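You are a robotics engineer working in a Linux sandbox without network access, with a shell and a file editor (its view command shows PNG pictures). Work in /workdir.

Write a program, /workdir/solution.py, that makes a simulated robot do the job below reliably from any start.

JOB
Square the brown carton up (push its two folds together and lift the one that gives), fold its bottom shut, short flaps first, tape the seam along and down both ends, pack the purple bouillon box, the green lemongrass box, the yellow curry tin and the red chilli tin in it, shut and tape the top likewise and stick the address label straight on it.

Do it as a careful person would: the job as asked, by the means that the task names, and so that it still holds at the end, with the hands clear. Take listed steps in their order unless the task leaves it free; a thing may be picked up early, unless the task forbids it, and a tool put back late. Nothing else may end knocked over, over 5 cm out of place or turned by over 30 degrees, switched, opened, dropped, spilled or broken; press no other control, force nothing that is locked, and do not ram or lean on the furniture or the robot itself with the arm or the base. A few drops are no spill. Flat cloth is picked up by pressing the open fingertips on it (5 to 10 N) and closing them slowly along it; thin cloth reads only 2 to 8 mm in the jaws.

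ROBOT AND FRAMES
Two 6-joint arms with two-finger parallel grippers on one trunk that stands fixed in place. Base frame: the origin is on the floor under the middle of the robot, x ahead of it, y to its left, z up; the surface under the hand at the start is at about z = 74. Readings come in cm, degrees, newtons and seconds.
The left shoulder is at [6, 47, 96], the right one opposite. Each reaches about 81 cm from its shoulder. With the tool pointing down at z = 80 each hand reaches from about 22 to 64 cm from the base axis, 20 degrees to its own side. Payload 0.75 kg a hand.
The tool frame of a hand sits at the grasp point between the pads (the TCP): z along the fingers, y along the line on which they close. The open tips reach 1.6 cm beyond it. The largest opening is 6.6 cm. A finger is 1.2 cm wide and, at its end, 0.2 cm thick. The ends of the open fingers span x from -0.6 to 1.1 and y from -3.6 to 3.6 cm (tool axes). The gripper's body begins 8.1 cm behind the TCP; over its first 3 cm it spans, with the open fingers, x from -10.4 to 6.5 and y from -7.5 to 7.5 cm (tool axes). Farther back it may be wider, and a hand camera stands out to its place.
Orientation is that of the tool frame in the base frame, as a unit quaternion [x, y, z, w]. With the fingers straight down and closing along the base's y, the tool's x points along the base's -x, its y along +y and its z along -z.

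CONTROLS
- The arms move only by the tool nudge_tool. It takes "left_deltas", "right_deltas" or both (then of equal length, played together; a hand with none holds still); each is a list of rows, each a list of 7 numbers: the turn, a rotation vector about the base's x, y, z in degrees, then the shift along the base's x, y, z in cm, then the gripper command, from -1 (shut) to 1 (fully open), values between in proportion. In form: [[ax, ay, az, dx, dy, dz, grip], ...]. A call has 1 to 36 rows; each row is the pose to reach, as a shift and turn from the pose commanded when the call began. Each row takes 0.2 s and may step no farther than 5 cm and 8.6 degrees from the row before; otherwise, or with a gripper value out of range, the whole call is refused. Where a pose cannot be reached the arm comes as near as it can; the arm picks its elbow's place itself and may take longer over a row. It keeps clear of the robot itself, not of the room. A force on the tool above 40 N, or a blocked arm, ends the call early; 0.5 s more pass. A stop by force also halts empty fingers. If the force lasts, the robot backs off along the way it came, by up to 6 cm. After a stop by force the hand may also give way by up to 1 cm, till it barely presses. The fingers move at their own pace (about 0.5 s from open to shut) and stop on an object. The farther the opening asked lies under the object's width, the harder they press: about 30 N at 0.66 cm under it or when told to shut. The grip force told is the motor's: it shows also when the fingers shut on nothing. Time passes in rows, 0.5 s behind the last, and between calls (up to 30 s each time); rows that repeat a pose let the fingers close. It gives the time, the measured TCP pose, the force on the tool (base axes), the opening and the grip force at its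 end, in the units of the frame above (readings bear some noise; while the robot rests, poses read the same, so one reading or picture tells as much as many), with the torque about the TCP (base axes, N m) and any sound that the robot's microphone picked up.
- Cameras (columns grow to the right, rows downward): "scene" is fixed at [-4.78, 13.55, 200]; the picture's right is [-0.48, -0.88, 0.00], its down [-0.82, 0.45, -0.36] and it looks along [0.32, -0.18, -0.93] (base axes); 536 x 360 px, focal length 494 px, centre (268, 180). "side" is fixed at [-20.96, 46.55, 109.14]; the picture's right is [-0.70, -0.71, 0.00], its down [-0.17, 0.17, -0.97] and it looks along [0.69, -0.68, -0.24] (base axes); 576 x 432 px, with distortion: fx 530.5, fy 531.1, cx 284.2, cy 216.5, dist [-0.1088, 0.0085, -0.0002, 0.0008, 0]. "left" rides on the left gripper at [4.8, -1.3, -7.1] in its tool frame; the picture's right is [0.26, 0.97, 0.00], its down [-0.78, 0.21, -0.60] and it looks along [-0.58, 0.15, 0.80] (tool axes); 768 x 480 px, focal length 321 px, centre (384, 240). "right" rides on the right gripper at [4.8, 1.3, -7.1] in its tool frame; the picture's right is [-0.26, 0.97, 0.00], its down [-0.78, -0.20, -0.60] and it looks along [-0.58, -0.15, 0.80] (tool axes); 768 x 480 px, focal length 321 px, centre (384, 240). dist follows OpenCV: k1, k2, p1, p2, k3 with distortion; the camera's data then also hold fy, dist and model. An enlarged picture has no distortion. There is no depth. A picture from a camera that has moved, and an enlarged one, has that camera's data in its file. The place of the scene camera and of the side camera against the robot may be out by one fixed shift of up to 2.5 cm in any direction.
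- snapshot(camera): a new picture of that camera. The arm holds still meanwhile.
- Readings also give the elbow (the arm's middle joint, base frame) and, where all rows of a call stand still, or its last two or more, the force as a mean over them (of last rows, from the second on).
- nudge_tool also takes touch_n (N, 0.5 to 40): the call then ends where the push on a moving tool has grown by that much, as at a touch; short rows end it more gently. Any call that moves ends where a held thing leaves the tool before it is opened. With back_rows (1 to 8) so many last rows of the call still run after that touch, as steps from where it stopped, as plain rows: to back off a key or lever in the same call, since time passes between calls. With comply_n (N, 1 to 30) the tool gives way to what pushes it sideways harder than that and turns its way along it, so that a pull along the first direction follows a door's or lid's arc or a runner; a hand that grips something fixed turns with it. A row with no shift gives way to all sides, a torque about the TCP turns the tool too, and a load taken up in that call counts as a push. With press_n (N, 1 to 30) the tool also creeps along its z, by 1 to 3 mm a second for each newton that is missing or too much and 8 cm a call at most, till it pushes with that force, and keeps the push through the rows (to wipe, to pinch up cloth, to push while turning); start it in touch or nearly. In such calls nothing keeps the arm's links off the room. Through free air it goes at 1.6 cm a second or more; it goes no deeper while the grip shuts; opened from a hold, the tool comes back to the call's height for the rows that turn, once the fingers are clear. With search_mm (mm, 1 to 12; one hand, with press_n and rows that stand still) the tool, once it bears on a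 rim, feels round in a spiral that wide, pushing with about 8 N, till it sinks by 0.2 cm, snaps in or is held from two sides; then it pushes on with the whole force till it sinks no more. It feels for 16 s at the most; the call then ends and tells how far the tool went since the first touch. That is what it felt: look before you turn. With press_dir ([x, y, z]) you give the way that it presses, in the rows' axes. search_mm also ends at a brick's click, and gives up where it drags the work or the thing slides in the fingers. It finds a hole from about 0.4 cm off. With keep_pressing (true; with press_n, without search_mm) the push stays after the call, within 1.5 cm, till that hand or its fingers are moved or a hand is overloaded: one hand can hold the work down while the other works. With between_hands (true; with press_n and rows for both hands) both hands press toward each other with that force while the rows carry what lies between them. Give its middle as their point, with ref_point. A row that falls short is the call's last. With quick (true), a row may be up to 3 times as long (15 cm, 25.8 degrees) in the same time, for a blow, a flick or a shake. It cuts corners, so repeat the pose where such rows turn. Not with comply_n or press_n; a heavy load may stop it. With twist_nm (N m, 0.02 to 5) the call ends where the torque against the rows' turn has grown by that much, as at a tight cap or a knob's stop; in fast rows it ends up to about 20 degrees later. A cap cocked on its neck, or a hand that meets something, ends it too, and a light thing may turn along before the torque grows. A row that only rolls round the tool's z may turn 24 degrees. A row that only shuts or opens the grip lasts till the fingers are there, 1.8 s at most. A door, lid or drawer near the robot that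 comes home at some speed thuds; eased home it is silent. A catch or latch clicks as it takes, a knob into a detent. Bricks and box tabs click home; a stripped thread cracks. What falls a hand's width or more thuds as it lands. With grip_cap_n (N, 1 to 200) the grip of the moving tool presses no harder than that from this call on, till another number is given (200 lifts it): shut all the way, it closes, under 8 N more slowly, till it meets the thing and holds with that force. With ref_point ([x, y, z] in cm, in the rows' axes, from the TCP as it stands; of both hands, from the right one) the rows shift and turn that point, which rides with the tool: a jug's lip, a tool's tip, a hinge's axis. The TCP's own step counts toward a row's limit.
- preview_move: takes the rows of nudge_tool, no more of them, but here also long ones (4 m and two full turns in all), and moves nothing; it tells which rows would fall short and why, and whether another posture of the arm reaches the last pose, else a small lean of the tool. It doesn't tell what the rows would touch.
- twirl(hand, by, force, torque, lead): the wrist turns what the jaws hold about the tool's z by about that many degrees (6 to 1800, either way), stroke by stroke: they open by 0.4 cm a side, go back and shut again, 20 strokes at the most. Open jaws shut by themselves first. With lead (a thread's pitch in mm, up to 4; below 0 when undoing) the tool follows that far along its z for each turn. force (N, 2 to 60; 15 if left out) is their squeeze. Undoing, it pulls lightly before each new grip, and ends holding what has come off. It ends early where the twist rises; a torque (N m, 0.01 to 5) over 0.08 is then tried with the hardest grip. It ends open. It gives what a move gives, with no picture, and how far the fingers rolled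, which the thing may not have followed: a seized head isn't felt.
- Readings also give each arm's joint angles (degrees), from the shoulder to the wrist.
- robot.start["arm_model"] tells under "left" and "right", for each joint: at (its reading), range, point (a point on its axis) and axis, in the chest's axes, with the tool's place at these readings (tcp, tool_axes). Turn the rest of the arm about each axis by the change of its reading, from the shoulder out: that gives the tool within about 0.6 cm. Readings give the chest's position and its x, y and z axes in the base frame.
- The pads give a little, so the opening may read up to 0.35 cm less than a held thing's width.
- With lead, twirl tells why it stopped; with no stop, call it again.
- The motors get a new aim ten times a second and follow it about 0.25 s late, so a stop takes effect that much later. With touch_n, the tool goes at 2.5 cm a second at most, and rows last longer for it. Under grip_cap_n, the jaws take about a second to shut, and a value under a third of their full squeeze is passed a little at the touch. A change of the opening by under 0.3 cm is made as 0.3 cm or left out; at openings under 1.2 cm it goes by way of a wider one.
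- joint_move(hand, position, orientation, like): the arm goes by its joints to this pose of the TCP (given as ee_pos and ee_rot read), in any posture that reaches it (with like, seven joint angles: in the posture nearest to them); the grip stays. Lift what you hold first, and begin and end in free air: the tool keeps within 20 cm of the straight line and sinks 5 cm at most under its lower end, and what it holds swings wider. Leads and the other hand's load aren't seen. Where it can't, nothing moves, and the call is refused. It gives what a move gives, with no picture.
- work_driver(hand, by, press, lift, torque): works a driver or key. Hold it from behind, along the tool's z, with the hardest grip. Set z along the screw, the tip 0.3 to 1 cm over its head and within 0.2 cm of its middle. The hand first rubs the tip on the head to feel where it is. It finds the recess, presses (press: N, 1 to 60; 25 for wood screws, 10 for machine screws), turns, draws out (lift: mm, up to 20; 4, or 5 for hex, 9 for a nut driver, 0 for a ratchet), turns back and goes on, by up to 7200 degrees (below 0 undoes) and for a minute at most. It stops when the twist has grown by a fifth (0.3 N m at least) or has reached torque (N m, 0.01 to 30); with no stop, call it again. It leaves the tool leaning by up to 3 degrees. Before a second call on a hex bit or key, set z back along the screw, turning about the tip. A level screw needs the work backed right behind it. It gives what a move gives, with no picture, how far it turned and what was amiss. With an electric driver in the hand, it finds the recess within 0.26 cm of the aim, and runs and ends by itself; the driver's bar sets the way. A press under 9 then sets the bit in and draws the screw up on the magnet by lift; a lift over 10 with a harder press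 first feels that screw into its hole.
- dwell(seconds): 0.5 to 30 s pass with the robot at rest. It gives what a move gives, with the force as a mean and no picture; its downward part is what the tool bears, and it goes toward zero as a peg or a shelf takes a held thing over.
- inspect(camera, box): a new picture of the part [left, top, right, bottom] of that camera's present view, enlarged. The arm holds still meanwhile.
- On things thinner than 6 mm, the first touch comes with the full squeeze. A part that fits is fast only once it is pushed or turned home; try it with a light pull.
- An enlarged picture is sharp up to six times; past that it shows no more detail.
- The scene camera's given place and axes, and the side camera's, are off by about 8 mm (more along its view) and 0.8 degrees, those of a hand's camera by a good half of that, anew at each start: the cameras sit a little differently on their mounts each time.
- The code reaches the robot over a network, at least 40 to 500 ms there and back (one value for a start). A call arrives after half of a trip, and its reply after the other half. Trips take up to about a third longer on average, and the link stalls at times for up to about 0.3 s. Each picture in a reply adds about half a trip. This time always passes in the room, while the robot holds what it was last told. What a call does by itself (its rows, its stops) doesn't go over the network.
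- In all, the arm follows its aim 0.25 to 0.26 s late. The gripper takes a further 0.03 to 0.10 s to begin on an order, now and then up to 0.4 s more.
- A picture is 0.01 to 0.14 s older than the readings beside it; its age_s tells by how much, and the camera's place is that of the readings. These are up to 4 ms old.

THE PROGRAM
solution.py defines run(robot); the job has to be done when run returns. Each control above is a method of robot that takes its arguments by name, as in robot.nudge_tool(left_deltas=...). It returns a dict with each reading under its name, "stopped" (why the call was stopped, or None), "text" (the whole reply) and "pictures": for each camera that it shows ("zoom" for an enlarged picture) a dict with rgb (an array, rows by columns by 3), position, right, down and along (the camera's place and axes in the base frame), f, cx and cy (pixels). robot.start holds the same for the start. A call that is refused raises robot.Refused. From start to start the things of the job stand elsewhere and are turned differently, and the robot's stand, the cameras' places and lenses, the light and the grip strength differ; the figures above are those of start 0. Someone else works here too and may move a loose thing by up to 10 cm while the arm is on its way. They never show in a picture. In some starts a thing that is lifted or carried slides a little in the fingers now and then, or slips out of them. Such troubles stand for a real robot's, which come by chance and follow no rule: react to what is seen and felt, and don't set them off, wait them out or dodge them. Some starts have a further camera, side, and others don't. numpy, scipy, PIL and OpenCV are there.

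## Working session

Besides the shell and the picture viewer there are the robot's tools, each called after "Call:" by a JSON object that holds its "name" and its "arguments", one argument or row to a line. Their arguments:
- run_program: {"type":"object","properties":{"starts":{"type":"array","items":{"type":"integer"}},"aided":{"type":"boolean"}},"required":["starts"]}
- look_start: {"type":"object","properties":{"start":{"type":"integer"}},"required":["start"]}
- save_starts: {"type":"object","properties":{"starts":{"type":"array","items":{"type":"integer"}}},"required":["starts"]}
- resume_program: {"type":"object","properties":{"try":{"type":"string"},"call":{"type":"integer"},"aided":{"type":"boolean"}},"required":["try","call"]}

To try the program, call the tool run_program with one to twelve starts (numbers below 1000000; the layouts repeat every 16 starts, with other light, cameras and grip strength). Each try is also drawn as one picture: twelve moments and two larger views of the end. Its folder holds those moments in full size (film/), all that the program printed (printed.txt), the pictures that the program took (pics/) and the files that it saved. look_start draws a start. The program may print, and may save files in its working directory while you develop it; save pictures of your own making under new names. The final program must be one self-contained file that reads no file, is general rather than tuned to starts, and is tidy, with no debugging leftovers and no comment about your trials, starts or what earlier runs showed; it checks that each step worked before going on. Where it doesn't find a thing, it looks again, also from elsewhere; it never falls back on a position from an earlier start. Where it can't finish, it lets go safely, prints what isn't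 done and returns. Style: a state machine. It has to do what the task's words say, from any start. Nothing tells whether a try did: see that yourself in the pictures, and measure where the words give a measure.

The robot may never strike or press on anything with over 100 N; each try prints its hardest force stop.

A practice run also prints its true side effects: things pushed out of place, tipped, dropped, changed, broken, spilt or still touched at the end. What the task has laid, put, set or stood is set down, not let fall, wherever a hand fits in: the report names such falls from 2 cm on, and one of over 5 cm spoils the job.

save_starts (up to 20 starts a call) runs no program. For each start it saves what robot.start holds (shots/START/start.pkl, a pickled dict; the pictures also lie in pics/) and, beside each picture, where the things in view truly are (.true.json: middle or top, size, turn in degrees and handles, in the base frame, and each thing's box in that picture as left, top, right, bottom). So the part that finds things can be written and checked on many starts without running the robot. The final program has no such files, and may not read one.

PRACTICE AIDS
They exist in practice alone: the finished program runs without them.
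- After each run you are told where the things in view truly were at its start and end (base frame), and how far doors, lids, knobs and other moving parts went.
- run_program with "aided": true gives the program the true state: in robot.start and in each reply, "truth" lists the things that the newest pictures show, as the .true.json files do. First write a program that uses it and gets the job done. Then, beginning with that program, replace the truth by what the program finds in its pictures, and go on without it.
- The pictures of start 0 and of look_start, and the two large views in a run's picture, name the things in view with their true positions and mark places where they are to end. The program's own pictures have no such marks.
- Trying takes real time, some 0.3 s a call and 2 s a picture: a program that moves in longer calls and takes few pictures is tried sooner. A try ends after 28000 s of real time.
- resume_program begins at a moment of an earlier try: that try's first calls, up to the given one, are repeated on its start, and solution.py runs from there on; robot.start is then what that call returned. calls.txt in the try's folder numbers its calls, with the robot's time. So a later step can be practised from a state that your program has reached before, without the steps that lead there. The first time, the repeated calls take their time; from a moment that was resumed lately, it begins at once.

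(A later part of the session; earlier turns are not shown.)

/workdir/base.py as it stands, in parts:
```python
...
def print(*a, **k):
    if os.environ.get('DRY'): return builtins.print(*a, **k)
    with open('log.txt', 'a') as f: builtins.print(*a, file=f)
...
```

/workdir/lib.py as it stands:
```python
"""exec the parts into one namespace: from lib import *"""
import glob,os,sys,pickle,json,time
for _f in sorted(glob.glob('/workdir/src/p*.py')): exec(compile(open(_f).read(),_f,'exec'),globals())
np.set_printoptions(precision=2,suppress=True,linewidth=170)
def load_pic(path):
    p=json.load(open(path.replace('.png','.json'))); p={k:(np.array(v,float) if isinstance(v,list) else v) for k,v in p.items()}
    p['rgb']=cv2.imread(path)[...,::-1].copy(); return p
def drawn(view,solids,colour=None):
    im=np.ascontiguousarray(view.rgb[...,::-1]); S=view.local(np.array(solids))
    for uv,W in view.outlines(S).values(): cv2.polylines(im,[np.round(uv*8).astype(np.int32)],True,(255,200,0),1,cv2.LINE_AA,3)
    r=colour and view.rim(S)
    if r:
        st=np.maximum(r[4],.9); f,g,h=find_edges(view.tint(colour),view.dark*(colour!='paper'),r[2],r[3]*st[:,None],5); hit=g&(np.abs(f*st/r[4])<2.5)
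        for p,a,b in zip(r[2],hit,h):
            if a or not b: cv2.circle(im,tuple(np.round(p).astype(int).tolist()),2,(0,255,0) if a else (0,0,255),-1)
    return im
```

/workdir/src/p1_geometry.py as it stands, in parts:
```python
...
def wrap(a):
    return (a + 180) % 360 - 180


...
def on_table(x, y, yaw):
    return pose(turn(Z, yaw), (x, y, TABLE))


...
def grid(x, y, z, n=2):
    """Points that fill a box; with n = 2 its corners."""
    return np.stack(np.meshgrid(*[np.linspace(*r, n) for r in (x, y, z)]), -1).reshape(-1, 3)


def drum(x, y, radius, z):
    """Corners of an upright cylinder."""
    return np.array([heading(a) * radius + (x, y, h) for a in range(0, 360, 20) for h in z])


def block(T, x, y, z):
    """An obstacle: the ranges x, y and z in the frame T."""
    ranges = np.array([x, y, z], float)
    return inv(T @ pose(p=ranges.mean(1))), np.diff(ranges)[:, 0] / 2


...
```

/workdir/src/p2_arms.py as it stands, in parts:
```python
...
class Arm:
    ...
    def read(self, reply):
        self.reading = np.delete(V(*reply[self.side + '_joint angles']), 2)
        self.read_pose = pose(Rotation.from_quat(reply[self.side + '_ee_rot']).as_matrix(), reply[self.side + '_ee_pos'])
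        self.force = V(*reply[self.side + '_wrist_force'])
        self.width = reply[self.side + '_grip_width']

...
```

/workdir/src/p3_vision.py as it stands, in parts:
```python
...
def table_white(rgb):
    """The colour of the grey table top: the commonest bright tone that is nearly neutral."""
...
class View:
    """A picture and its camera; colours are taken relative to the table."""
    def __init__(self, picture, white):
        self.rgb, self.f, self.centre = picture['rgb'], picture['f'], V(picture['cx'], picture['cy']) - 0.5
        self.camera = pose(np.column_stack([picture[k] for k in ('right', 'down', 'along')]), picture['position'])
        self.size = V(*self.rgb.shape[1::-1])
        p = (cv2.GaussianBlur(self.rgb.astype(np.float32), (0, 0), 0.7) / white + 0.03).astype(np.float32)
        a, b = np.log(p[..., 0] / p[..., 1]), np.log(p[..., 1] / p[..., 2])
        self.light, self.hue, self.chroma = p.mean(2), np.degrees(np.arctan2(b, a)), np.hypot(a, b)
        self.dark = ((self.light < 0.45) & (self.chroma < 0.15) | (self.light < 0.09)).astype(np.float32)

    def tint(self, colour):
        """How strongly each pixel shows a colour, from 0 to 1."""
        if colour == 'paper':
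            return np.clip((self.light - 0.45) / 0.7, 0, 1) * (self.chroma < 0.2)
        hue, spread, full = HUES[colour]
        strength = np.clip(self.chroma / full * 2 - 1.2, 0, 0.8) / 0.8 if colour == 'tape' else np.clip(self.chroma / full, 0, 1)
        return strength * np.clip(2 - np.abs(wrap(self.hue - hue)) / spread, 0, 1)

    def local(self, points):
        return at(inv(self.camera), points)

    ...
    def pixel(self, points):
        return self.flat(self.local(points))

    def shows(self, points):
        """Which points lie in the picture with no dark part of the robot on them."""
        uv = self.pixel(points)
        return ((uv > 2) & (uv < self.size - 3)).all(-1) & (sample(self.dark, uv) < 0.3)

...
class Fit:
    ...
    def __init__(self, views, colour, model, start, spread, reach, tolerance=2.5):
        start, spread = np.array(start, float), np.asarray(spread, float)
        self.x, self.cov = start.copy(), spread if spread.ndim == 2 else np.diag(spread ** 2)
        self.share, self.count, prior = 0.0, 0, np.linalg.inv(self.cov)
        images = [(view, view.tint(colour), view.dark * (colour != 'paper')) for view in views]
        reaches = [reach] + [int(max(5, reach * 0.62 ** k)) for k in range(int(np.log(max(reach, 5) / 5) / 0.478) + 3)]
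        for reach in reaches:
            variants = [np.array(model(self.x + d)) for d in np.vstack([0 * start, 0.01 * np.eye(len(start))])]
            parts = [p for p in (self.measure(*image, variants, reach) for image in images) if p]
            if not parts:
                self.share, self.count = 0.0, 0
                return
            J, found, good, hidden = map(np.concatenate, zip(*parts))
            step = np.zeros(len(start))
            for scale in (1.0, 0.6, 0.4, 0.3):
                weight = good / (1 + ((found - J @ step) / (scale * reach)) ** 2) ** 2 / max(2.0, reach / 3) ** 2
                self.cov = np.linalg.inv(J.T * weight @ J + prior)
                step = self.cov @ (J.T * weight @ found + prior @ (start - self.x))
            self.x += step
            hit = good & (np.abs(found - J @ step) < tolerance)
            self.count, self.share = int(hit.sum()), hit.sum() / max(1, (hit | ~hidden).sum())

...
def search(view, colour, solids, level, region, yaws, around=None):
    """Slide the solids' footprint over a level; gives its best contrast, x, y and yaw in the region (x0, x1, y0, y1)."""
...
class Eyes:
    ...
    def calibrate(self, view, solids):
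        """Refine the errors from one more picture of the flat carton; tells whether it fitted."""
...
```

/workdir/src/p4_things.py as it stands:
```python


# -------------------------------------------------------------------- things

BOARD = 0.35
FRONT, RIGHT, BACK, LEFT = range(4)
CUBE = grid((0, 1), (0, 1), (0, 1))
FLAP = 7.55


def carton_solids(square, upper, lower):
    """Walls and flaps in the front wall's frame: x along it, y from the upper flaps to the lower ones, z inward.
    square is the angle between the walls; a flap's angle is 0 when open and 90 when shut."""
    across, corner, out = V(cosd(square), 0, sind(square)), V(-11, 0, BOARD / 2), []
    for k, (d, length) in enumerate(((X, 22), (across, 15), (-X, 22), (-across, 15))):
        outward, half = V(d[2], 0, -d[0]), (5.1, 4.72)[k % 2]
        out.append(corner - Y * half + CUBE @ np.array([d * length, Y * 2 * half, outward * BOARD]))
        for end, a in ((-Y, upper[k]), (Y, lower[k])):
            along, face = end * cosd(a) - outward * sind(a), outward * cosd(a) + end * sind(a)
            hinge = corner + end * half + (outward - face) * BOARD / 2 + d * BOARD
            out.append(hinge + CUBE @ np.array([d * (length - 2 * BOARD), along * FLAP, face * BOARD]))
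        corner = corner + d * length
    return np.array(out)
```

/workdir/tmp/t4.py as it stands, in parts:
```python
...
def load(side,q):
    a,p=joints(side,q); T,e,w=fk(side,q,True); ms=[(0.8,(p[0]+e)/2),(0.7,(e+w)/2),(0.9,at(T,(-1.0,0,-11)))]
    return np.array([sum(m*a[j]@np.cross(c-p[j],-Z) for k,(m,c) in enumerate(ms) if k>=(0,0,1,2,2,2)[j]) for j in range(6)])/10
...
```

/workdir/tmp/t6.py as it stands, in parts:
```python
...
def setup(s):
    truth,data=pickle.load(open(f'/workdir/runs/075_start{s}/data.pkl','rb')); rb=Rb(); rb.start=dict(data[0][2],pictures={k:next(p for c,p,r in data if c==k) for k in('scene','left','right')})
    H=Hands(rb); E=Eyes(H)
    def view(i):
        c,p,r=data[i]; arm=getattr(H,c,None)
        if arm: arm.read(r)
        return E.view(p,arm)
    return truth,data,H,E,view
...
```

View /workdir/tmp/m.png

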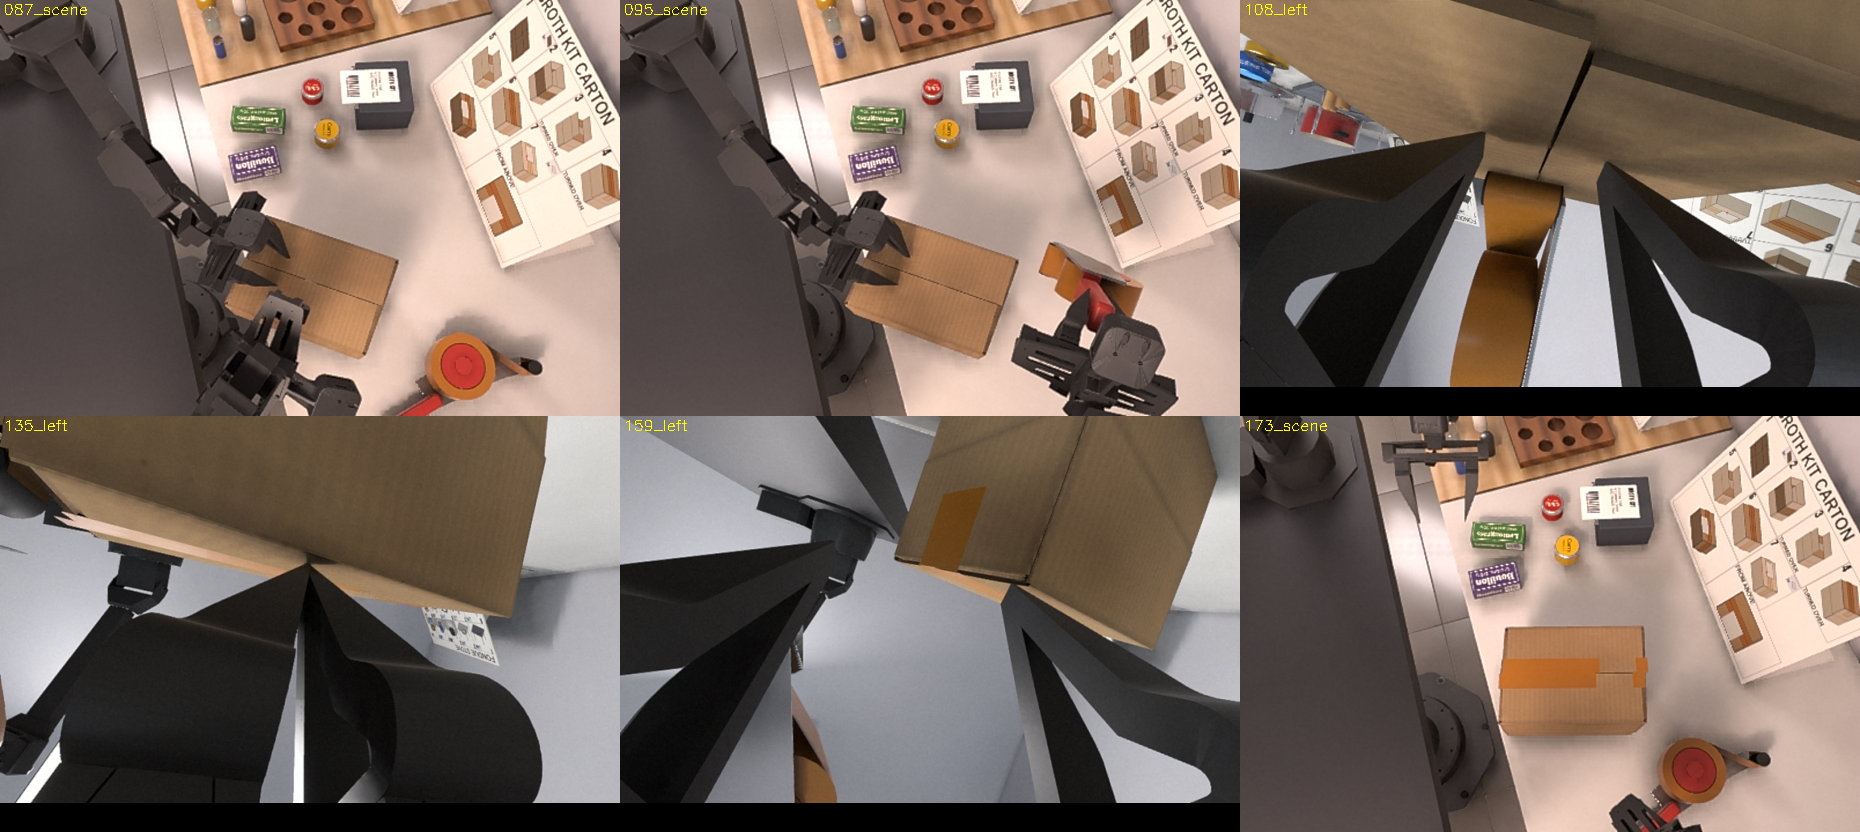

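```bash
cd /workdir && python3 - <<'E'
s=open('src/p4_things.py').read()
s=s[:s.index('BOARD = 0.35')]+'''BOARD, FLAP = 0.35, 7.55
FRONT, RIGHT, BACK, LEFT = range(4)
CUBE = grid((0, 1), (0, 1), (0, 1))
ROLLER = V(14.15, -5.05, 0)
GUN_LEVEL = 2.9


'''+s[s.index('def carton_solids'):]+'''

def alike(*solids):
    """The solids with equally many corners."""
    return np.array([np.resize(S, (max(map(len, solids)), 3)) for S in solids])


FLAT_CARTON = carton_solids(2, [0] * 4, [0] * 4) + Z * BOARD / 2
GUN_RED = alike(drum(3.7, 0.9, 3.7, (2.4, 2.6)), grid((-15.3, -2.4), (-2.85, -0.75), (-1.5, 1.5)))
GUN_TAPE = alike(drum(3.7, 0.9, 5.42, (-2.4, 2.4)), drum(*ROLLER[:2], 1.25, (-2.4, 2.4)))


class Thing:
    """Something rigid that lies on the table. place is its x, y and yaw, once it has been seen."""

    def __init__(self, name, colour, solids, extent, region, yaws, around=None):
        self.name, self.colour, self.solids, self.extent = name, colour, solids, extent
        self.region, self.yaws, self.around, self.place = region, yaws, around, None

    @property
    def pose(self):
        return on_table(*self.place)

    @property
    def corners(self):
        return at(self.pose, grid(*self.extent))

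    def blocks(self):
        return [block(self.pose, *self.extent)]

    def fit(self, views, place, spread, reach):
        """Refine a place; tells whether the thing is there."""
        turnable = len(self.yaws) > 1
        fit = Fit(views, self.colour, lambda x: at(on_table(*x), self.solids), place, (spread, spread, 6 * spread if turnable else 1e-3), reach)
        found = fit.share > 0.6 and fit.count > 14 and np.trace(fit.cov[:2, :2]) < 0.06
        if found:
            self.place = fit.x
        return found

    def seek(self, view, region=None):
        """The likeliest place in a picture, or None."""
        score, *place = search(view, self.colour, self.solids, TABLE + self.solids[0][:, 2].max() - 0.3, region or self.region, self.yaws, self.around)
        return V(*place) if score > 0.3 else None


class Good(Thing):
    def __init__(self, name, colour, length, width, height):
        self.size, self.round = (length, width, height), length == width
        extent = (-length / 2, length / 2), (-width / 2, width / 2), (0, height)
        if self.round:
            solids = alike(drum(0, 0, width / 2 - 0.3, (height - 0.05, height)), drum(0, 0, width / 2 - 0.12, (0, height - 0.9)))
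        else:
            solids = alike(grid(*extent))
        super().__init__(name, colour, solids, extent, (18, 68, -32, 36), [0] if self.round else range(0, 180, 6))


def new_things():
    """The goods in the order of packing, the flat carton, the tape gun and the label on its feeder."""
    goods = [Good('purple bouillon box', 'purple', 9.8, 5.0, 3.2), Good('green lemongrass box', 'green', 11.0, 4.4, 3.4),
             Good('yellow curry tin', 'yellow', 5.2, 5.2, 3.8), Good('red chilli tin', 'red', 4.6, 4.6, 3.6)]
    carton = Thing('flat carton', 'card', FLAT_CARTON, ((-11.4, 26.4), (-12.7, 12.7), (0, 1.4)), (22, 62, -36, 10), range(-150, -28, 4))
    gun = Thing('tape gun', 'red', GUN_RED + Z * GUN_LEVEL, ((-15.4, 15.4), (-6.3, 6.3), (0, 5.9)), (26, 72, -62, -20), range(-80, 81, 4))
    feeder = (-3.4, 8.5), (-6, 6), (0, 7.5)
    label = Thing('address label', 'paper', alike(grid((-5.7, 5.7), (-3.8, 3.8), (7.48, 7.52))), ((-5.7, 8.5),) + feeder[1:],
                  (42, 70, -4, 32), range(-50, 51, 4), [grid(*feeder)])
    return goods, carton, gun, label
'''
open('src/p4_things.py','w').write(s)
E
cat > tmp/t10.py <<'E'
from t6 import *
ims=[]
for s in (19,20,24,31):
    truth,data,H,E,view=setup(s); goods,carton,gun,label=new_things()
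    E.errors[30:]=carton.seek(view(0)); E.calibrate(view(1),FLAT_CARTON)
    for i in range(4,48,2): E.calibrate(view(i),FLAT_CARTON)
    for t in goods+[gun,label]:
        t0=time.time(); p=t.seek(view(0)); z=view(3 if t is gun else 2)
        g=truth.get(t.name if t is not gun else 'red tape gun'); g=g and V(*g['centre'][:2],g['yaw']+(90 if t is label else 0))
        if p is None: print(s,t.name,'NOT SEEN'); continue
        ok=t.fit([z],p,1.0,12); e=lambda: None if g is None or t.place is None else np.r_[(t.place-g)[:2],(t.place[2]-g[2]+90)%180-90]
        out=f'{s} {t.name[:12]:12s} {time.time()-t0:.1f}s {ok} {t.place} scene {e()}'
        if not ok: print(out); continue
        p=t.place.copy(); im=drawn(z,at(t.pose,t.solids),t.colour); c=z.pixel(at(t.pose,(0,0,3))).astype(int); r=110 if t is gun else 60
        ims.append(cv2.resize(cv2.getRectSubPix(im,(2*r,2*r),(float(c[0]),float(c[1]))),(260,260))); res=[]; best=None
        for i in range(4,48):
            v=view(i); P=at(on_table(*p),t.solids).reshape(-1,3)
            if v.shows(P).all() and (v.local(P)[:,2]>5).all():
                if t.fit([v],p,0.6,8): res.append(t.place-p)
                else: res.append(V(np.nan,np.nan,np.nan))
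        res=np.array(res); print(out,'hand n',len(res),'bad',np.isnan(res[:,0]).sum() if len(res) else 0,*( [np.nanmean(res,0),np.nanstd(res,0)] if len(res) else []))
cv2.imwrite('tmp/m.png',np.vstack([np.hstack(ims[i:i+6]) for i in range(0,len(ims)-5,6)]))
E
python3 tmp/t10.py
```

```text
Traceback (most recent call last):
  File "/workdir/tmp/t10.py", line 5, in <module>
    E.errors[30:]=carton.seek(view(0)); E.calibrate(view(1),FLAT_CARTON)
                  ~~~~~~~~~~~^^^^^^^^^
  File "/workdir/src/p4_things.py", line 66, in seek
    score, *place = search(view, self.colour, self.solids, TABLE + self.solids[0][:, 2].max() - 0.3, region or self.region, self.yaws, self.around)
                    ~~~~~~^^^^^^^^^^^^^^^^^^^^^^^^^^^^^^^^^^^^^^^^^^^^^^^^^^^^^^^^^^^^^^^^^^^^^^^^^^^^^^^^^^^^^^^^^^^^^^^^^^^^^^^^^^^^^^^^^^^^^^^^^
  File "/workdir/src/p3_vision.py", line 161, in search
    r = int(k * (max(np.linalg.norm(S[:, :2], axis=1).max() for S in solids + (around or [])) + 2))
                                                                     ~~~~~~~^~~~~~~~~~~~~~~~
ValueError: operands could not be broadcast together with shapes (12,8,3) (0,) 
```

View /workdir/tmp/m.png

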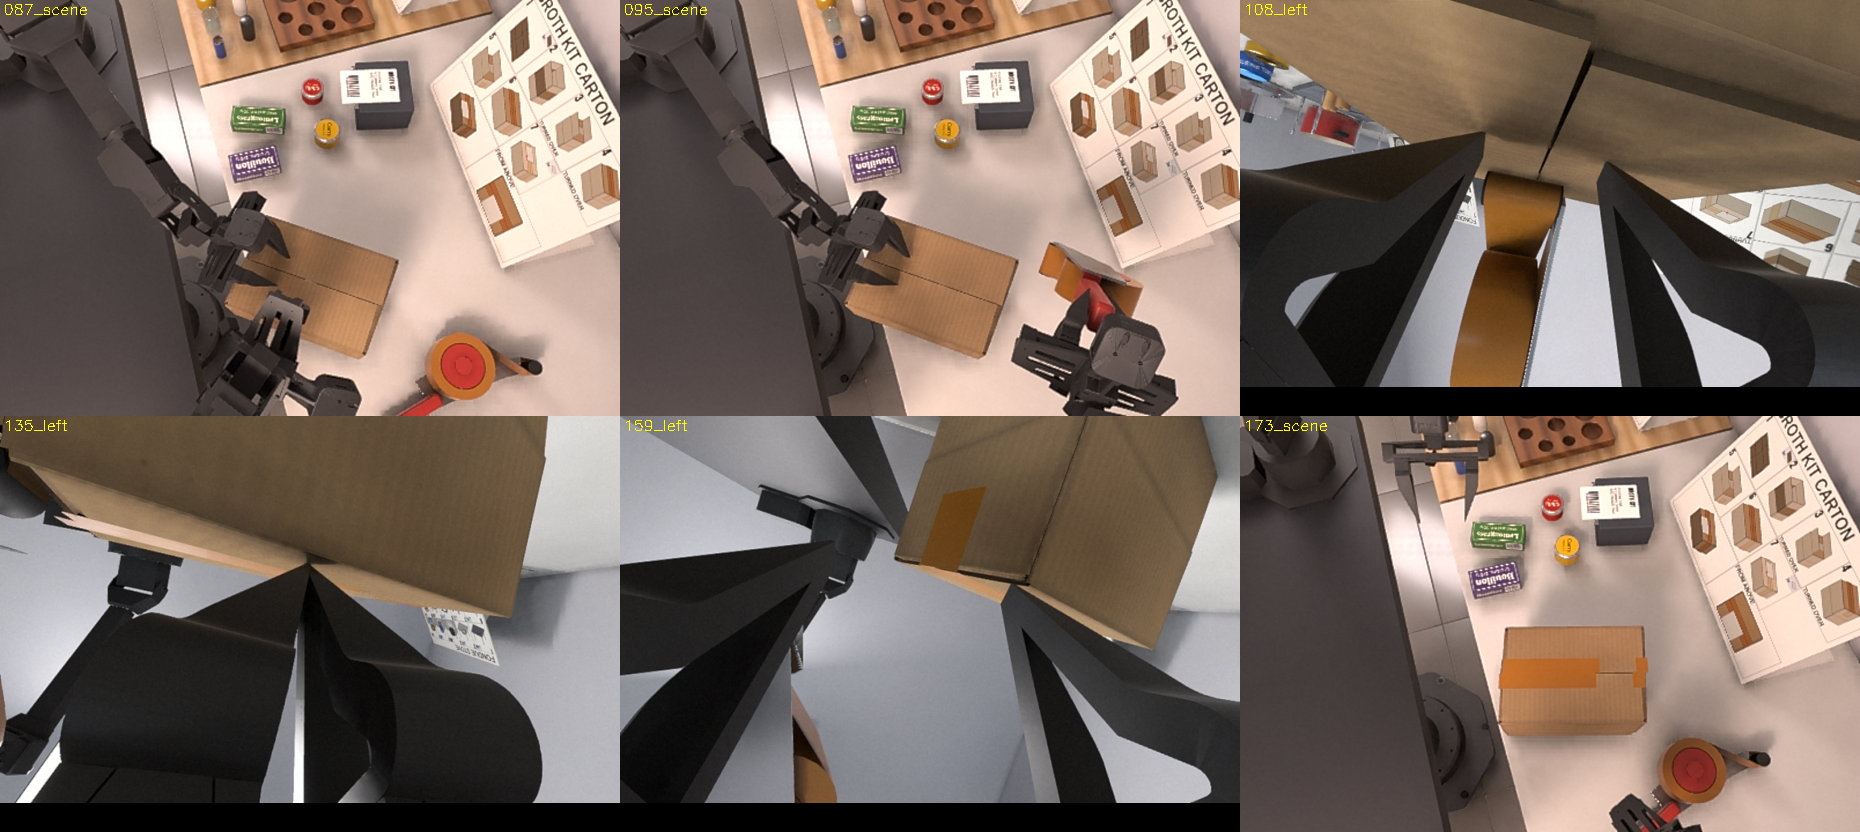

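```bash
cd /workdir && sed -i 's/for S in solids + (around or \[\])) + 2))/for S in list(solids) + (around or [])) + 2))/' src/p3_vision.py && rm tmp/m.png && python3 tmp/t10.py
```

```text
19 purple bouil 0.0s True [ 46.37  21.88 165.58] scene [-0.03  0.08  0.58] hand n 3 bad 3 [nan nan nan] [nan nan nan]
19 green lemong 0.0s True [31.5  21.68 20.94] scene [-0.2  -0.12 -0.06] hand n 2 bad 2 [nan nan nan] [nan nan nan]
19 yellow curry 0.0s True [35.36 10.67 -0.  ] scene [ -0.04  -0.23 -41.  ] hand n 11 bad 1 [-0.09  0.19  0.  ] [0.05 0.09 0.  ]
19 red chilli t 0.0s True [55.96 -1.88 -0.  ] scene [-0.04 -0.08 24.  ] hand n 25 bad 0 [ 0.02  0.18 -0.  ] [0.08 0.11 0.  ]
19 tape gun     0.1s True [ 38.22 -42.02  -1.97] scene None hand n 10 bad 0 [0.11 0.04 1.37] [0.08 0.16 0.24]
19 address labe 0.0s True [57.91 18.73 10.41] scene [-0.09 -0.07  0.41] hand n 2 bad 0 [-0.38  0.13  0.91] [0.01 0.05 0.13]
20 purple bouil 0.0s True [37.18 15.66 86.89] scene [ 0.08 -0.24 -0.11] hand n 2 bad 0 [-0.36  0.38 -0.32] [0.04 0.05 0.1 ]
20 green lemong 0.0s True [ 34.91  26.54 170.94] scene [-0.29 -0.06 -0.06] hand n 3 bad 0 [-0.02 -0.2  -0.26] [0.06 0.15 1.24]
20 yellow curry 0.0s True [47.   11.37  0.  ] scene [-0.3  -0.23 26.  ] hand n 8 bad 0 [-0.09  0.19  0.  ] [0.07 0.07 0.  ]
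20 red chilli t 0.0s True [46.78 21.77  0.  ] scene [ -0.32  -0.13 -43.  ] hand n 4 bad 0 [-0.12  0.24  0.  ] [0.03 0.13 0.  ]
20 tape gun     0.1s True [ 43.37 -43.52   7.78] scene None hand n 13 bad 0 [ 0.14 -0.21  2.05] [0.12 0.13 0.87]
20 address labe 0.0s True [57.28 16.43  9.84] scene [-0.22 -0.17 -0.16] hand n 0 bad 0
24 purple bouil 0.0s False None scene None
24 green lemong 0.0s True [ 39.84  24.   159.25] scene [0.04 0.1  0.25] hand n 6 bad 3 [-0.    0.12 -0.15] [0.02 0.05 1.12]
24 yellow curry 0.0s True [52.45 16.77  0.  ] scene [  0.05   0.27 -72.  ] hand n 10 bad 0 [ 0.1   0.19 -0.  ] [0.06 0.13 0.  ]
24 red chilli t 0.0s True [52.48 27.33 -0.  ] scene [-0.02  0.23 24.  ] hand n 8 bad 1 [ 0.06  0.53 -0.  ] [0.1 0.1 0. ]
24 tape gun     0.1s True [ 49.58 -33.38   8.  ] scene None hand n 8 bad 0 [ 0.17 -0.09  0.19] [0.07 0.13 0.77]
24 address labe 0.0s True [ 62.79  21.89 -14.05] scene [-0.01  0.39  0.95] hand n 2 bad 0 [0.37 0.32 0.85] [0.09 0.04 0.55]
31 purple bouil 0.0s True [31.47  7.09  2.13] scene [ 0.47 -0.31  0.13] hand n 4 bad 0 [ 0.02 -0.09 -0.33] [0.04 0.2  0.18]
31 green lemong 0.0s True [ 35.9   17.38 170.16] scene [ 0.6  -0.22  0.16] hand n 0 bad 0
31 yellow curry 0.0s True [48.06 10.75 -0.  ] scene [ 0.46 -0.55 76.  ] hand n 9 bad 0 [-0.04  0.21  0.  ] [0.07 0.07 0.  ]
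31 red chilli t 0.0s True [48.49 20.79  0.  ] scene [ 0.59 -0.51 21.  ] hand n 3 bad 1 [-0.05  0.28  0.  ] [0.04 0.16 0.  ]
31 tape gun     0.1s True [ 40.34 -49.    -3.17] scene None hand n 6 bad 0 [ 0.01 -0.39  2.26] [0.05 0.17 0.29]
31 address labe 0.0s True [58.88 15.97  8.84] scene [ 0.58 -0.73 -1.16] hand n 0 bad 0/workdir/tmp/t10.py:21: RuntimeWarning: Mean of empty slice
  res=np.array(res); print(out,'hand n',len(res),'bad',np.isnan(res[:,0]).sum() if len(res) else 0,*( [np.nanmean(res,0),np.nanstd(res,0)] if len(res) else []))
numpy/lib/_nanfunctions_impl.py:2015: RuntimeWarning: Degrees of freedom <= 0 for slice.
  var = nanvar(a, axis=axis, dtype=dtype, out=out, ddof=ddof,
```

View /workdir/tmp/m.png

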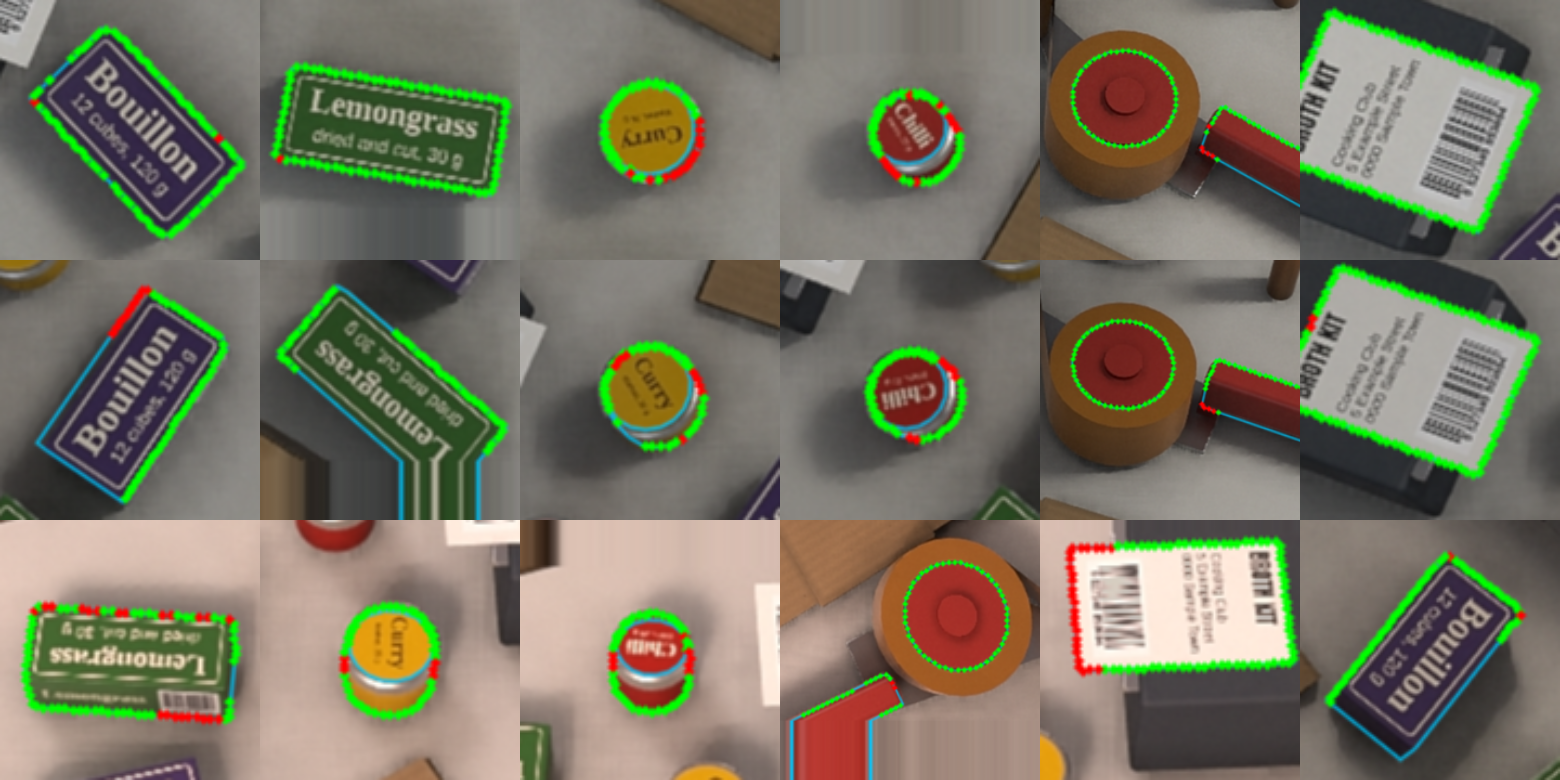

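```bash
cd /workdir && python3 - <<'E'
s=open('src/p3_vision.py').read()
s=s.replace("""        return strength * np.clip(2 - np.abs(wrap(self.hue - hue)) / spread, 0, 1)
""","""        tint = strength * np.clip(2 - np.abs(wrap(self.hue - hue)) / spread, 0, 1)
        return cv2.morphologyEx(tint, cv2.MORPH_CLOSE, np.ones((5, 5), np.uint8)) if colour in ('purple', 'green') else tint
""")
s=s.replace("""        self.dark = ((self.light < 0.45) & (self.chroma < 0.15) | (self.light < 0.09)).astype(np.float32)
""","""        self.dark = self.shade(0.45)

    def shade(self, level):
        return ((self.light < level) & (self.chroma < 0.15) | (self.light < 0.09)).astype(np.float32)

    def hidden(self, colour):
        \"\"\"Where the dark robot may hide a colour; small things have deep shadows that must not count.\"\"\"
        return self.dark * 0 if colour == 'paper' else self.dark if colour == 'card' else self.shade(0.22)
""")
s=s.replace("view.dark * (colour != 'paper'))","view.hidden(colour))")
open('src/p3_vision.py','w').write(s)
s=open('lib.py').read().replace("view.dark*(colour!='paper')","view.hidden(colour)"); open('lib.py','w').write(s)
s=open('tmp/t10.py').read()
s=s.replace("else: res.append(V(np.nan,np.nan,np.nan))","""else:
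                    res.append(V(np.nan,np.nan,np.nan)); c=v.pixel(at(on_table(*p),(0,0,2))); bad.append(cv2.resize(cv2.getRectSubPix(drawn(v,at(on_table(*p),t.solids),t.colour),(130,130),(float(c[0]),float(c[1]))),(260,260)))""").replace("ims=[]","ims=[]; bad=[]; import warnings; warnings.simplefilter('ignore')")
s=s.replace("cv2.imwrite(","ims=(bad+ims)[:12]\ncv2.imwrite(")
open('tmp/t10.py','w').write(s)
E
python3 tmp/t10.py | grep -v "curry\|chilli"
```

```text
19 purple bouil 0.0s True [ 46.3   21.72 165.89] scene [-0.1  -0.08  0.89] hand n 3 bad 3 [nan nan nan] [nan nan nan]
19 green lemong 0.0s True [31.5  21.67 20.81] scene [-0.2  -0.13 -0.19] hand n 2 bad 2 [nan nan nan] [nan nan nan]
19 tape gun     0.1s True [ 38.24 -42.07  -1.25] scene None hand n 10 bad 0 [0.09 0.09 0.68] [0.08 0.16 0.31]
19 address labe 0.0s True [57.91 18.73 10.41] scene [-0.09 -0.07  0.41] hand n 2 bad 0 [-0.38  0.13  0.91] [0.01 0.05 0.13]
20 purple bouil 0.0s True [36.86 15.76 87.18] scene [-0.24 -0.14  0.18] hand n 1 bad 1 [nan nan nan] [nan nan nan]
20 green lemong 0.0s True [ 34.91  26.55 170.85] scene [-0.29 -0.05 -0.15] hand n 3 bad 0 [-0.03 -0.28  0.16] [0.05 0.16 1.1 ]
20 tape gun     0.0s True [ 43.39 -43.57   8.39] scene None hand n 13 bad 0 [ 0.12 -0.17  1.55] [0.1  0.13 0.73]
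20 address labe 0.0s True [57.28 16.43  9.84] scene [-0.22 -0.17 -0.16] hand n 0 bad 0
24 purple bouil 0.0s True [36.58 14.5  -2.52] scene [0.08 0.1  0.48] hand n 6 bad 2 [ 0.04  0.07 -0.37] [0.05 0.02 0.32]
24 green lemong 0.0s True [ 39.78  23.94 160.09] scene [-0.02  0.04  1.09] hand n 6 bad 4 [ 0.07  0.11 -0.14] [0.03 0.   0.24]
24 tape gun     0.1s True [ 49.58 -33.38   8.02] scene None hand n 8 bad 0 [ 0.16 -0.09  0.21] [0.08 0.1  0.76]
24 address labe 0.0s True [ 62.79  21.89 -14.05] scene [-0.01  0.39  0.95] hand n 2 bad 0 [0.37 0.32 0.85] [0.09 0.04 0.55]
31 purple bouil 0.0s True [31.48  7.11  1.94] scene [ 0.48 -0.29 -0.06] hand n 4 bad 0 [ 0.01 -0.01 -0.31] [0.04 0.02 0.24]
31 green lemong 0.0s True [ 35.89  17.33 169.14] scene [ 0.59 -0.27 -0.86] hand n 0 bad 0
31 tape gun     0.0s True [ 40.35 -49.09  -1.78] scene None hand n 6 bad 0 [-0.   -0.3   0.92] [0.04 0.17 0.28]
31 address labe 0.0s True [58.88 15.97  8.84] scene [ 0.58 -0.73 -1.16] hand n 0 bad 0
```

View /workdir/tmp/m.png

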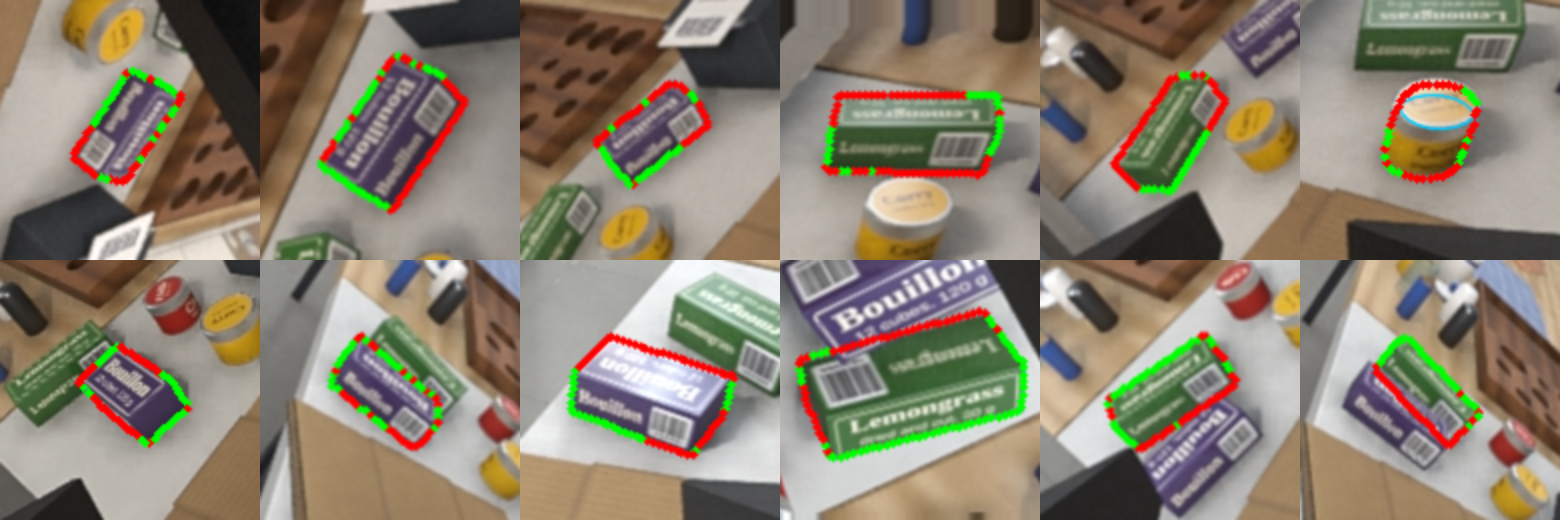

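```bash
cd /workdir
cat > tmp/t11.py <<'E'
import sys; sys.path.insert(0,'/workdir')
from lib import *
tops={}; lay={}
for s in range(16):
    T={}
    for f in glob.glob(f'shots/{s}/pics/*.true.json'):
        d=json.load(open(f)); d=d if isinstance(d,list) else d.get('things',d)
        for t in d: T[t['name']]=t
    for n,t in T.items():
        if 'foot_top_z' in t and 'carton' not in n and 'goal' not in n: tops.setdefault(n,[]).append((t['foot_top_z'][1],*t['centre'][:2]))
    st=pickle.load(open(f'shots/{s}/start.pkl','rb')); goods,carton,gun,label=new_things(); best=None
    for c in ('scene','right'):
        v=View(st['pictures'][c],table_white(st['pictures'][c]['rgb'])); r=search(v,'red',gun.solids,79.2,gun.region,gun.yaws)
        if best is None or r[0]>best[0]: best=r
    g=T.get('red tape gun'); print(s,'gun',g and (g['centre'],g['yaw']),np.round(best,1),'carton' , T.get('brown carton',{}).get('centre'),[n for n in ('purple bouillon box','green lemongrass box','yellow curry tin','red chilli tin','address label') if n not in T])
    lay[s]={n:V(*t['centre'][:2],t['yaw']) for n,t in T.items() if 'centre' in t and 'yaw' in t}; lay[s]['gun?']=V(*best[1:])
pickle.dump(lay,open('tmp/lay.pkl','wb'))
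for n,v in sorted(tops.items(),key=lambda x:-max(x[1])[0])[:12]: v=np.array(v); print(n,v.max(0),v.min(0))
E
python3 tmp/t11.py
```

```text
0 gun None [  0.6  50.3 -50.7 -12. ] carton [40.5, -16.9, 74.2] []
1 gun None [  0.5  46.3 -53.7 -24. ] carton [32.6, -17.5, 74.2] []
2 gun None [  0.8  45.3 -46.3 -12. ] carton [41.9, -12.8, 74.2] []
3 gun None [  0.8  40.  -43.   -4. ] carton [37.2, -6.6, 74.2] []
4 gun None [  0.8  42.7 -45.3   4. ] carton [38.2, -7.2, 74.2] []
5 gun None [  0.6  43.3 -44.7  -4. ] carton [37.3, -12.5, 74.2] []
6 gun None [  0.6  44.3 -43.   -4. ] carton [37.5, -5.0, 74.2] []
7 gun None [  0.8  39.3 -50.3  -4. ] carton [49.2, -17.8, 74.2] []
8 gun None [  0.8  49.7 -34.7   4. ] carton [43.1, -2.4, 74.2] []
9 gun None [  0.6  44.7 -48.3 -12. ] carton None []
10 gun None [  0.6  38.7 -47.   -4. ] carton None []
11 gun None [  0.7  46.3 -41.3  -8. ] carton [36.9, -10.5, 74.2] []
12 gun None [  0.3  41.3 -56.3  44. ] carton [44.7, -16.9, 74.2] []
13 gun None [  0.3  40.7 -61.3 -44. ] carton [42.7, -23.6, 74.2] []
14 gun None [  0.8  53.3 -50.7  -4. ] carton None []
15 gun None [  0.7  41.  -49.7  -8. ] carton [45.5, -8.9, 74.2] []
address label [81.6 63.4 21.5] [81.6 52.9  6.7]
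label feeder [81.5 60.5 19.2] [81.5 56.8  8.5]
blue toothpick holder [79.8 31.2 38.5] [79.8 26.2 23.5]
black pepper shaker [79.7 38.4 41.5] [79.7 33.4 26.5]
white salt shaker [79.7 38.4 49. ] [79.7 33.4 44. ]
small sherry glass [79.6 31.2 40.5] [79.6 31.2 40.5]
yellow curry tin [77.8 52.4 16.5] [77.8 35.4 -6.1]
red chilli tin [77.6 56.9 27.1] [ 77.6  35.7 -12.1]
green lemongrass box [77.4 44.8 26.6] [77.4 26.4  5.1]
purple bouillon box [77.2 46.4 21.8] [77.2 26.2 -9.3]
```

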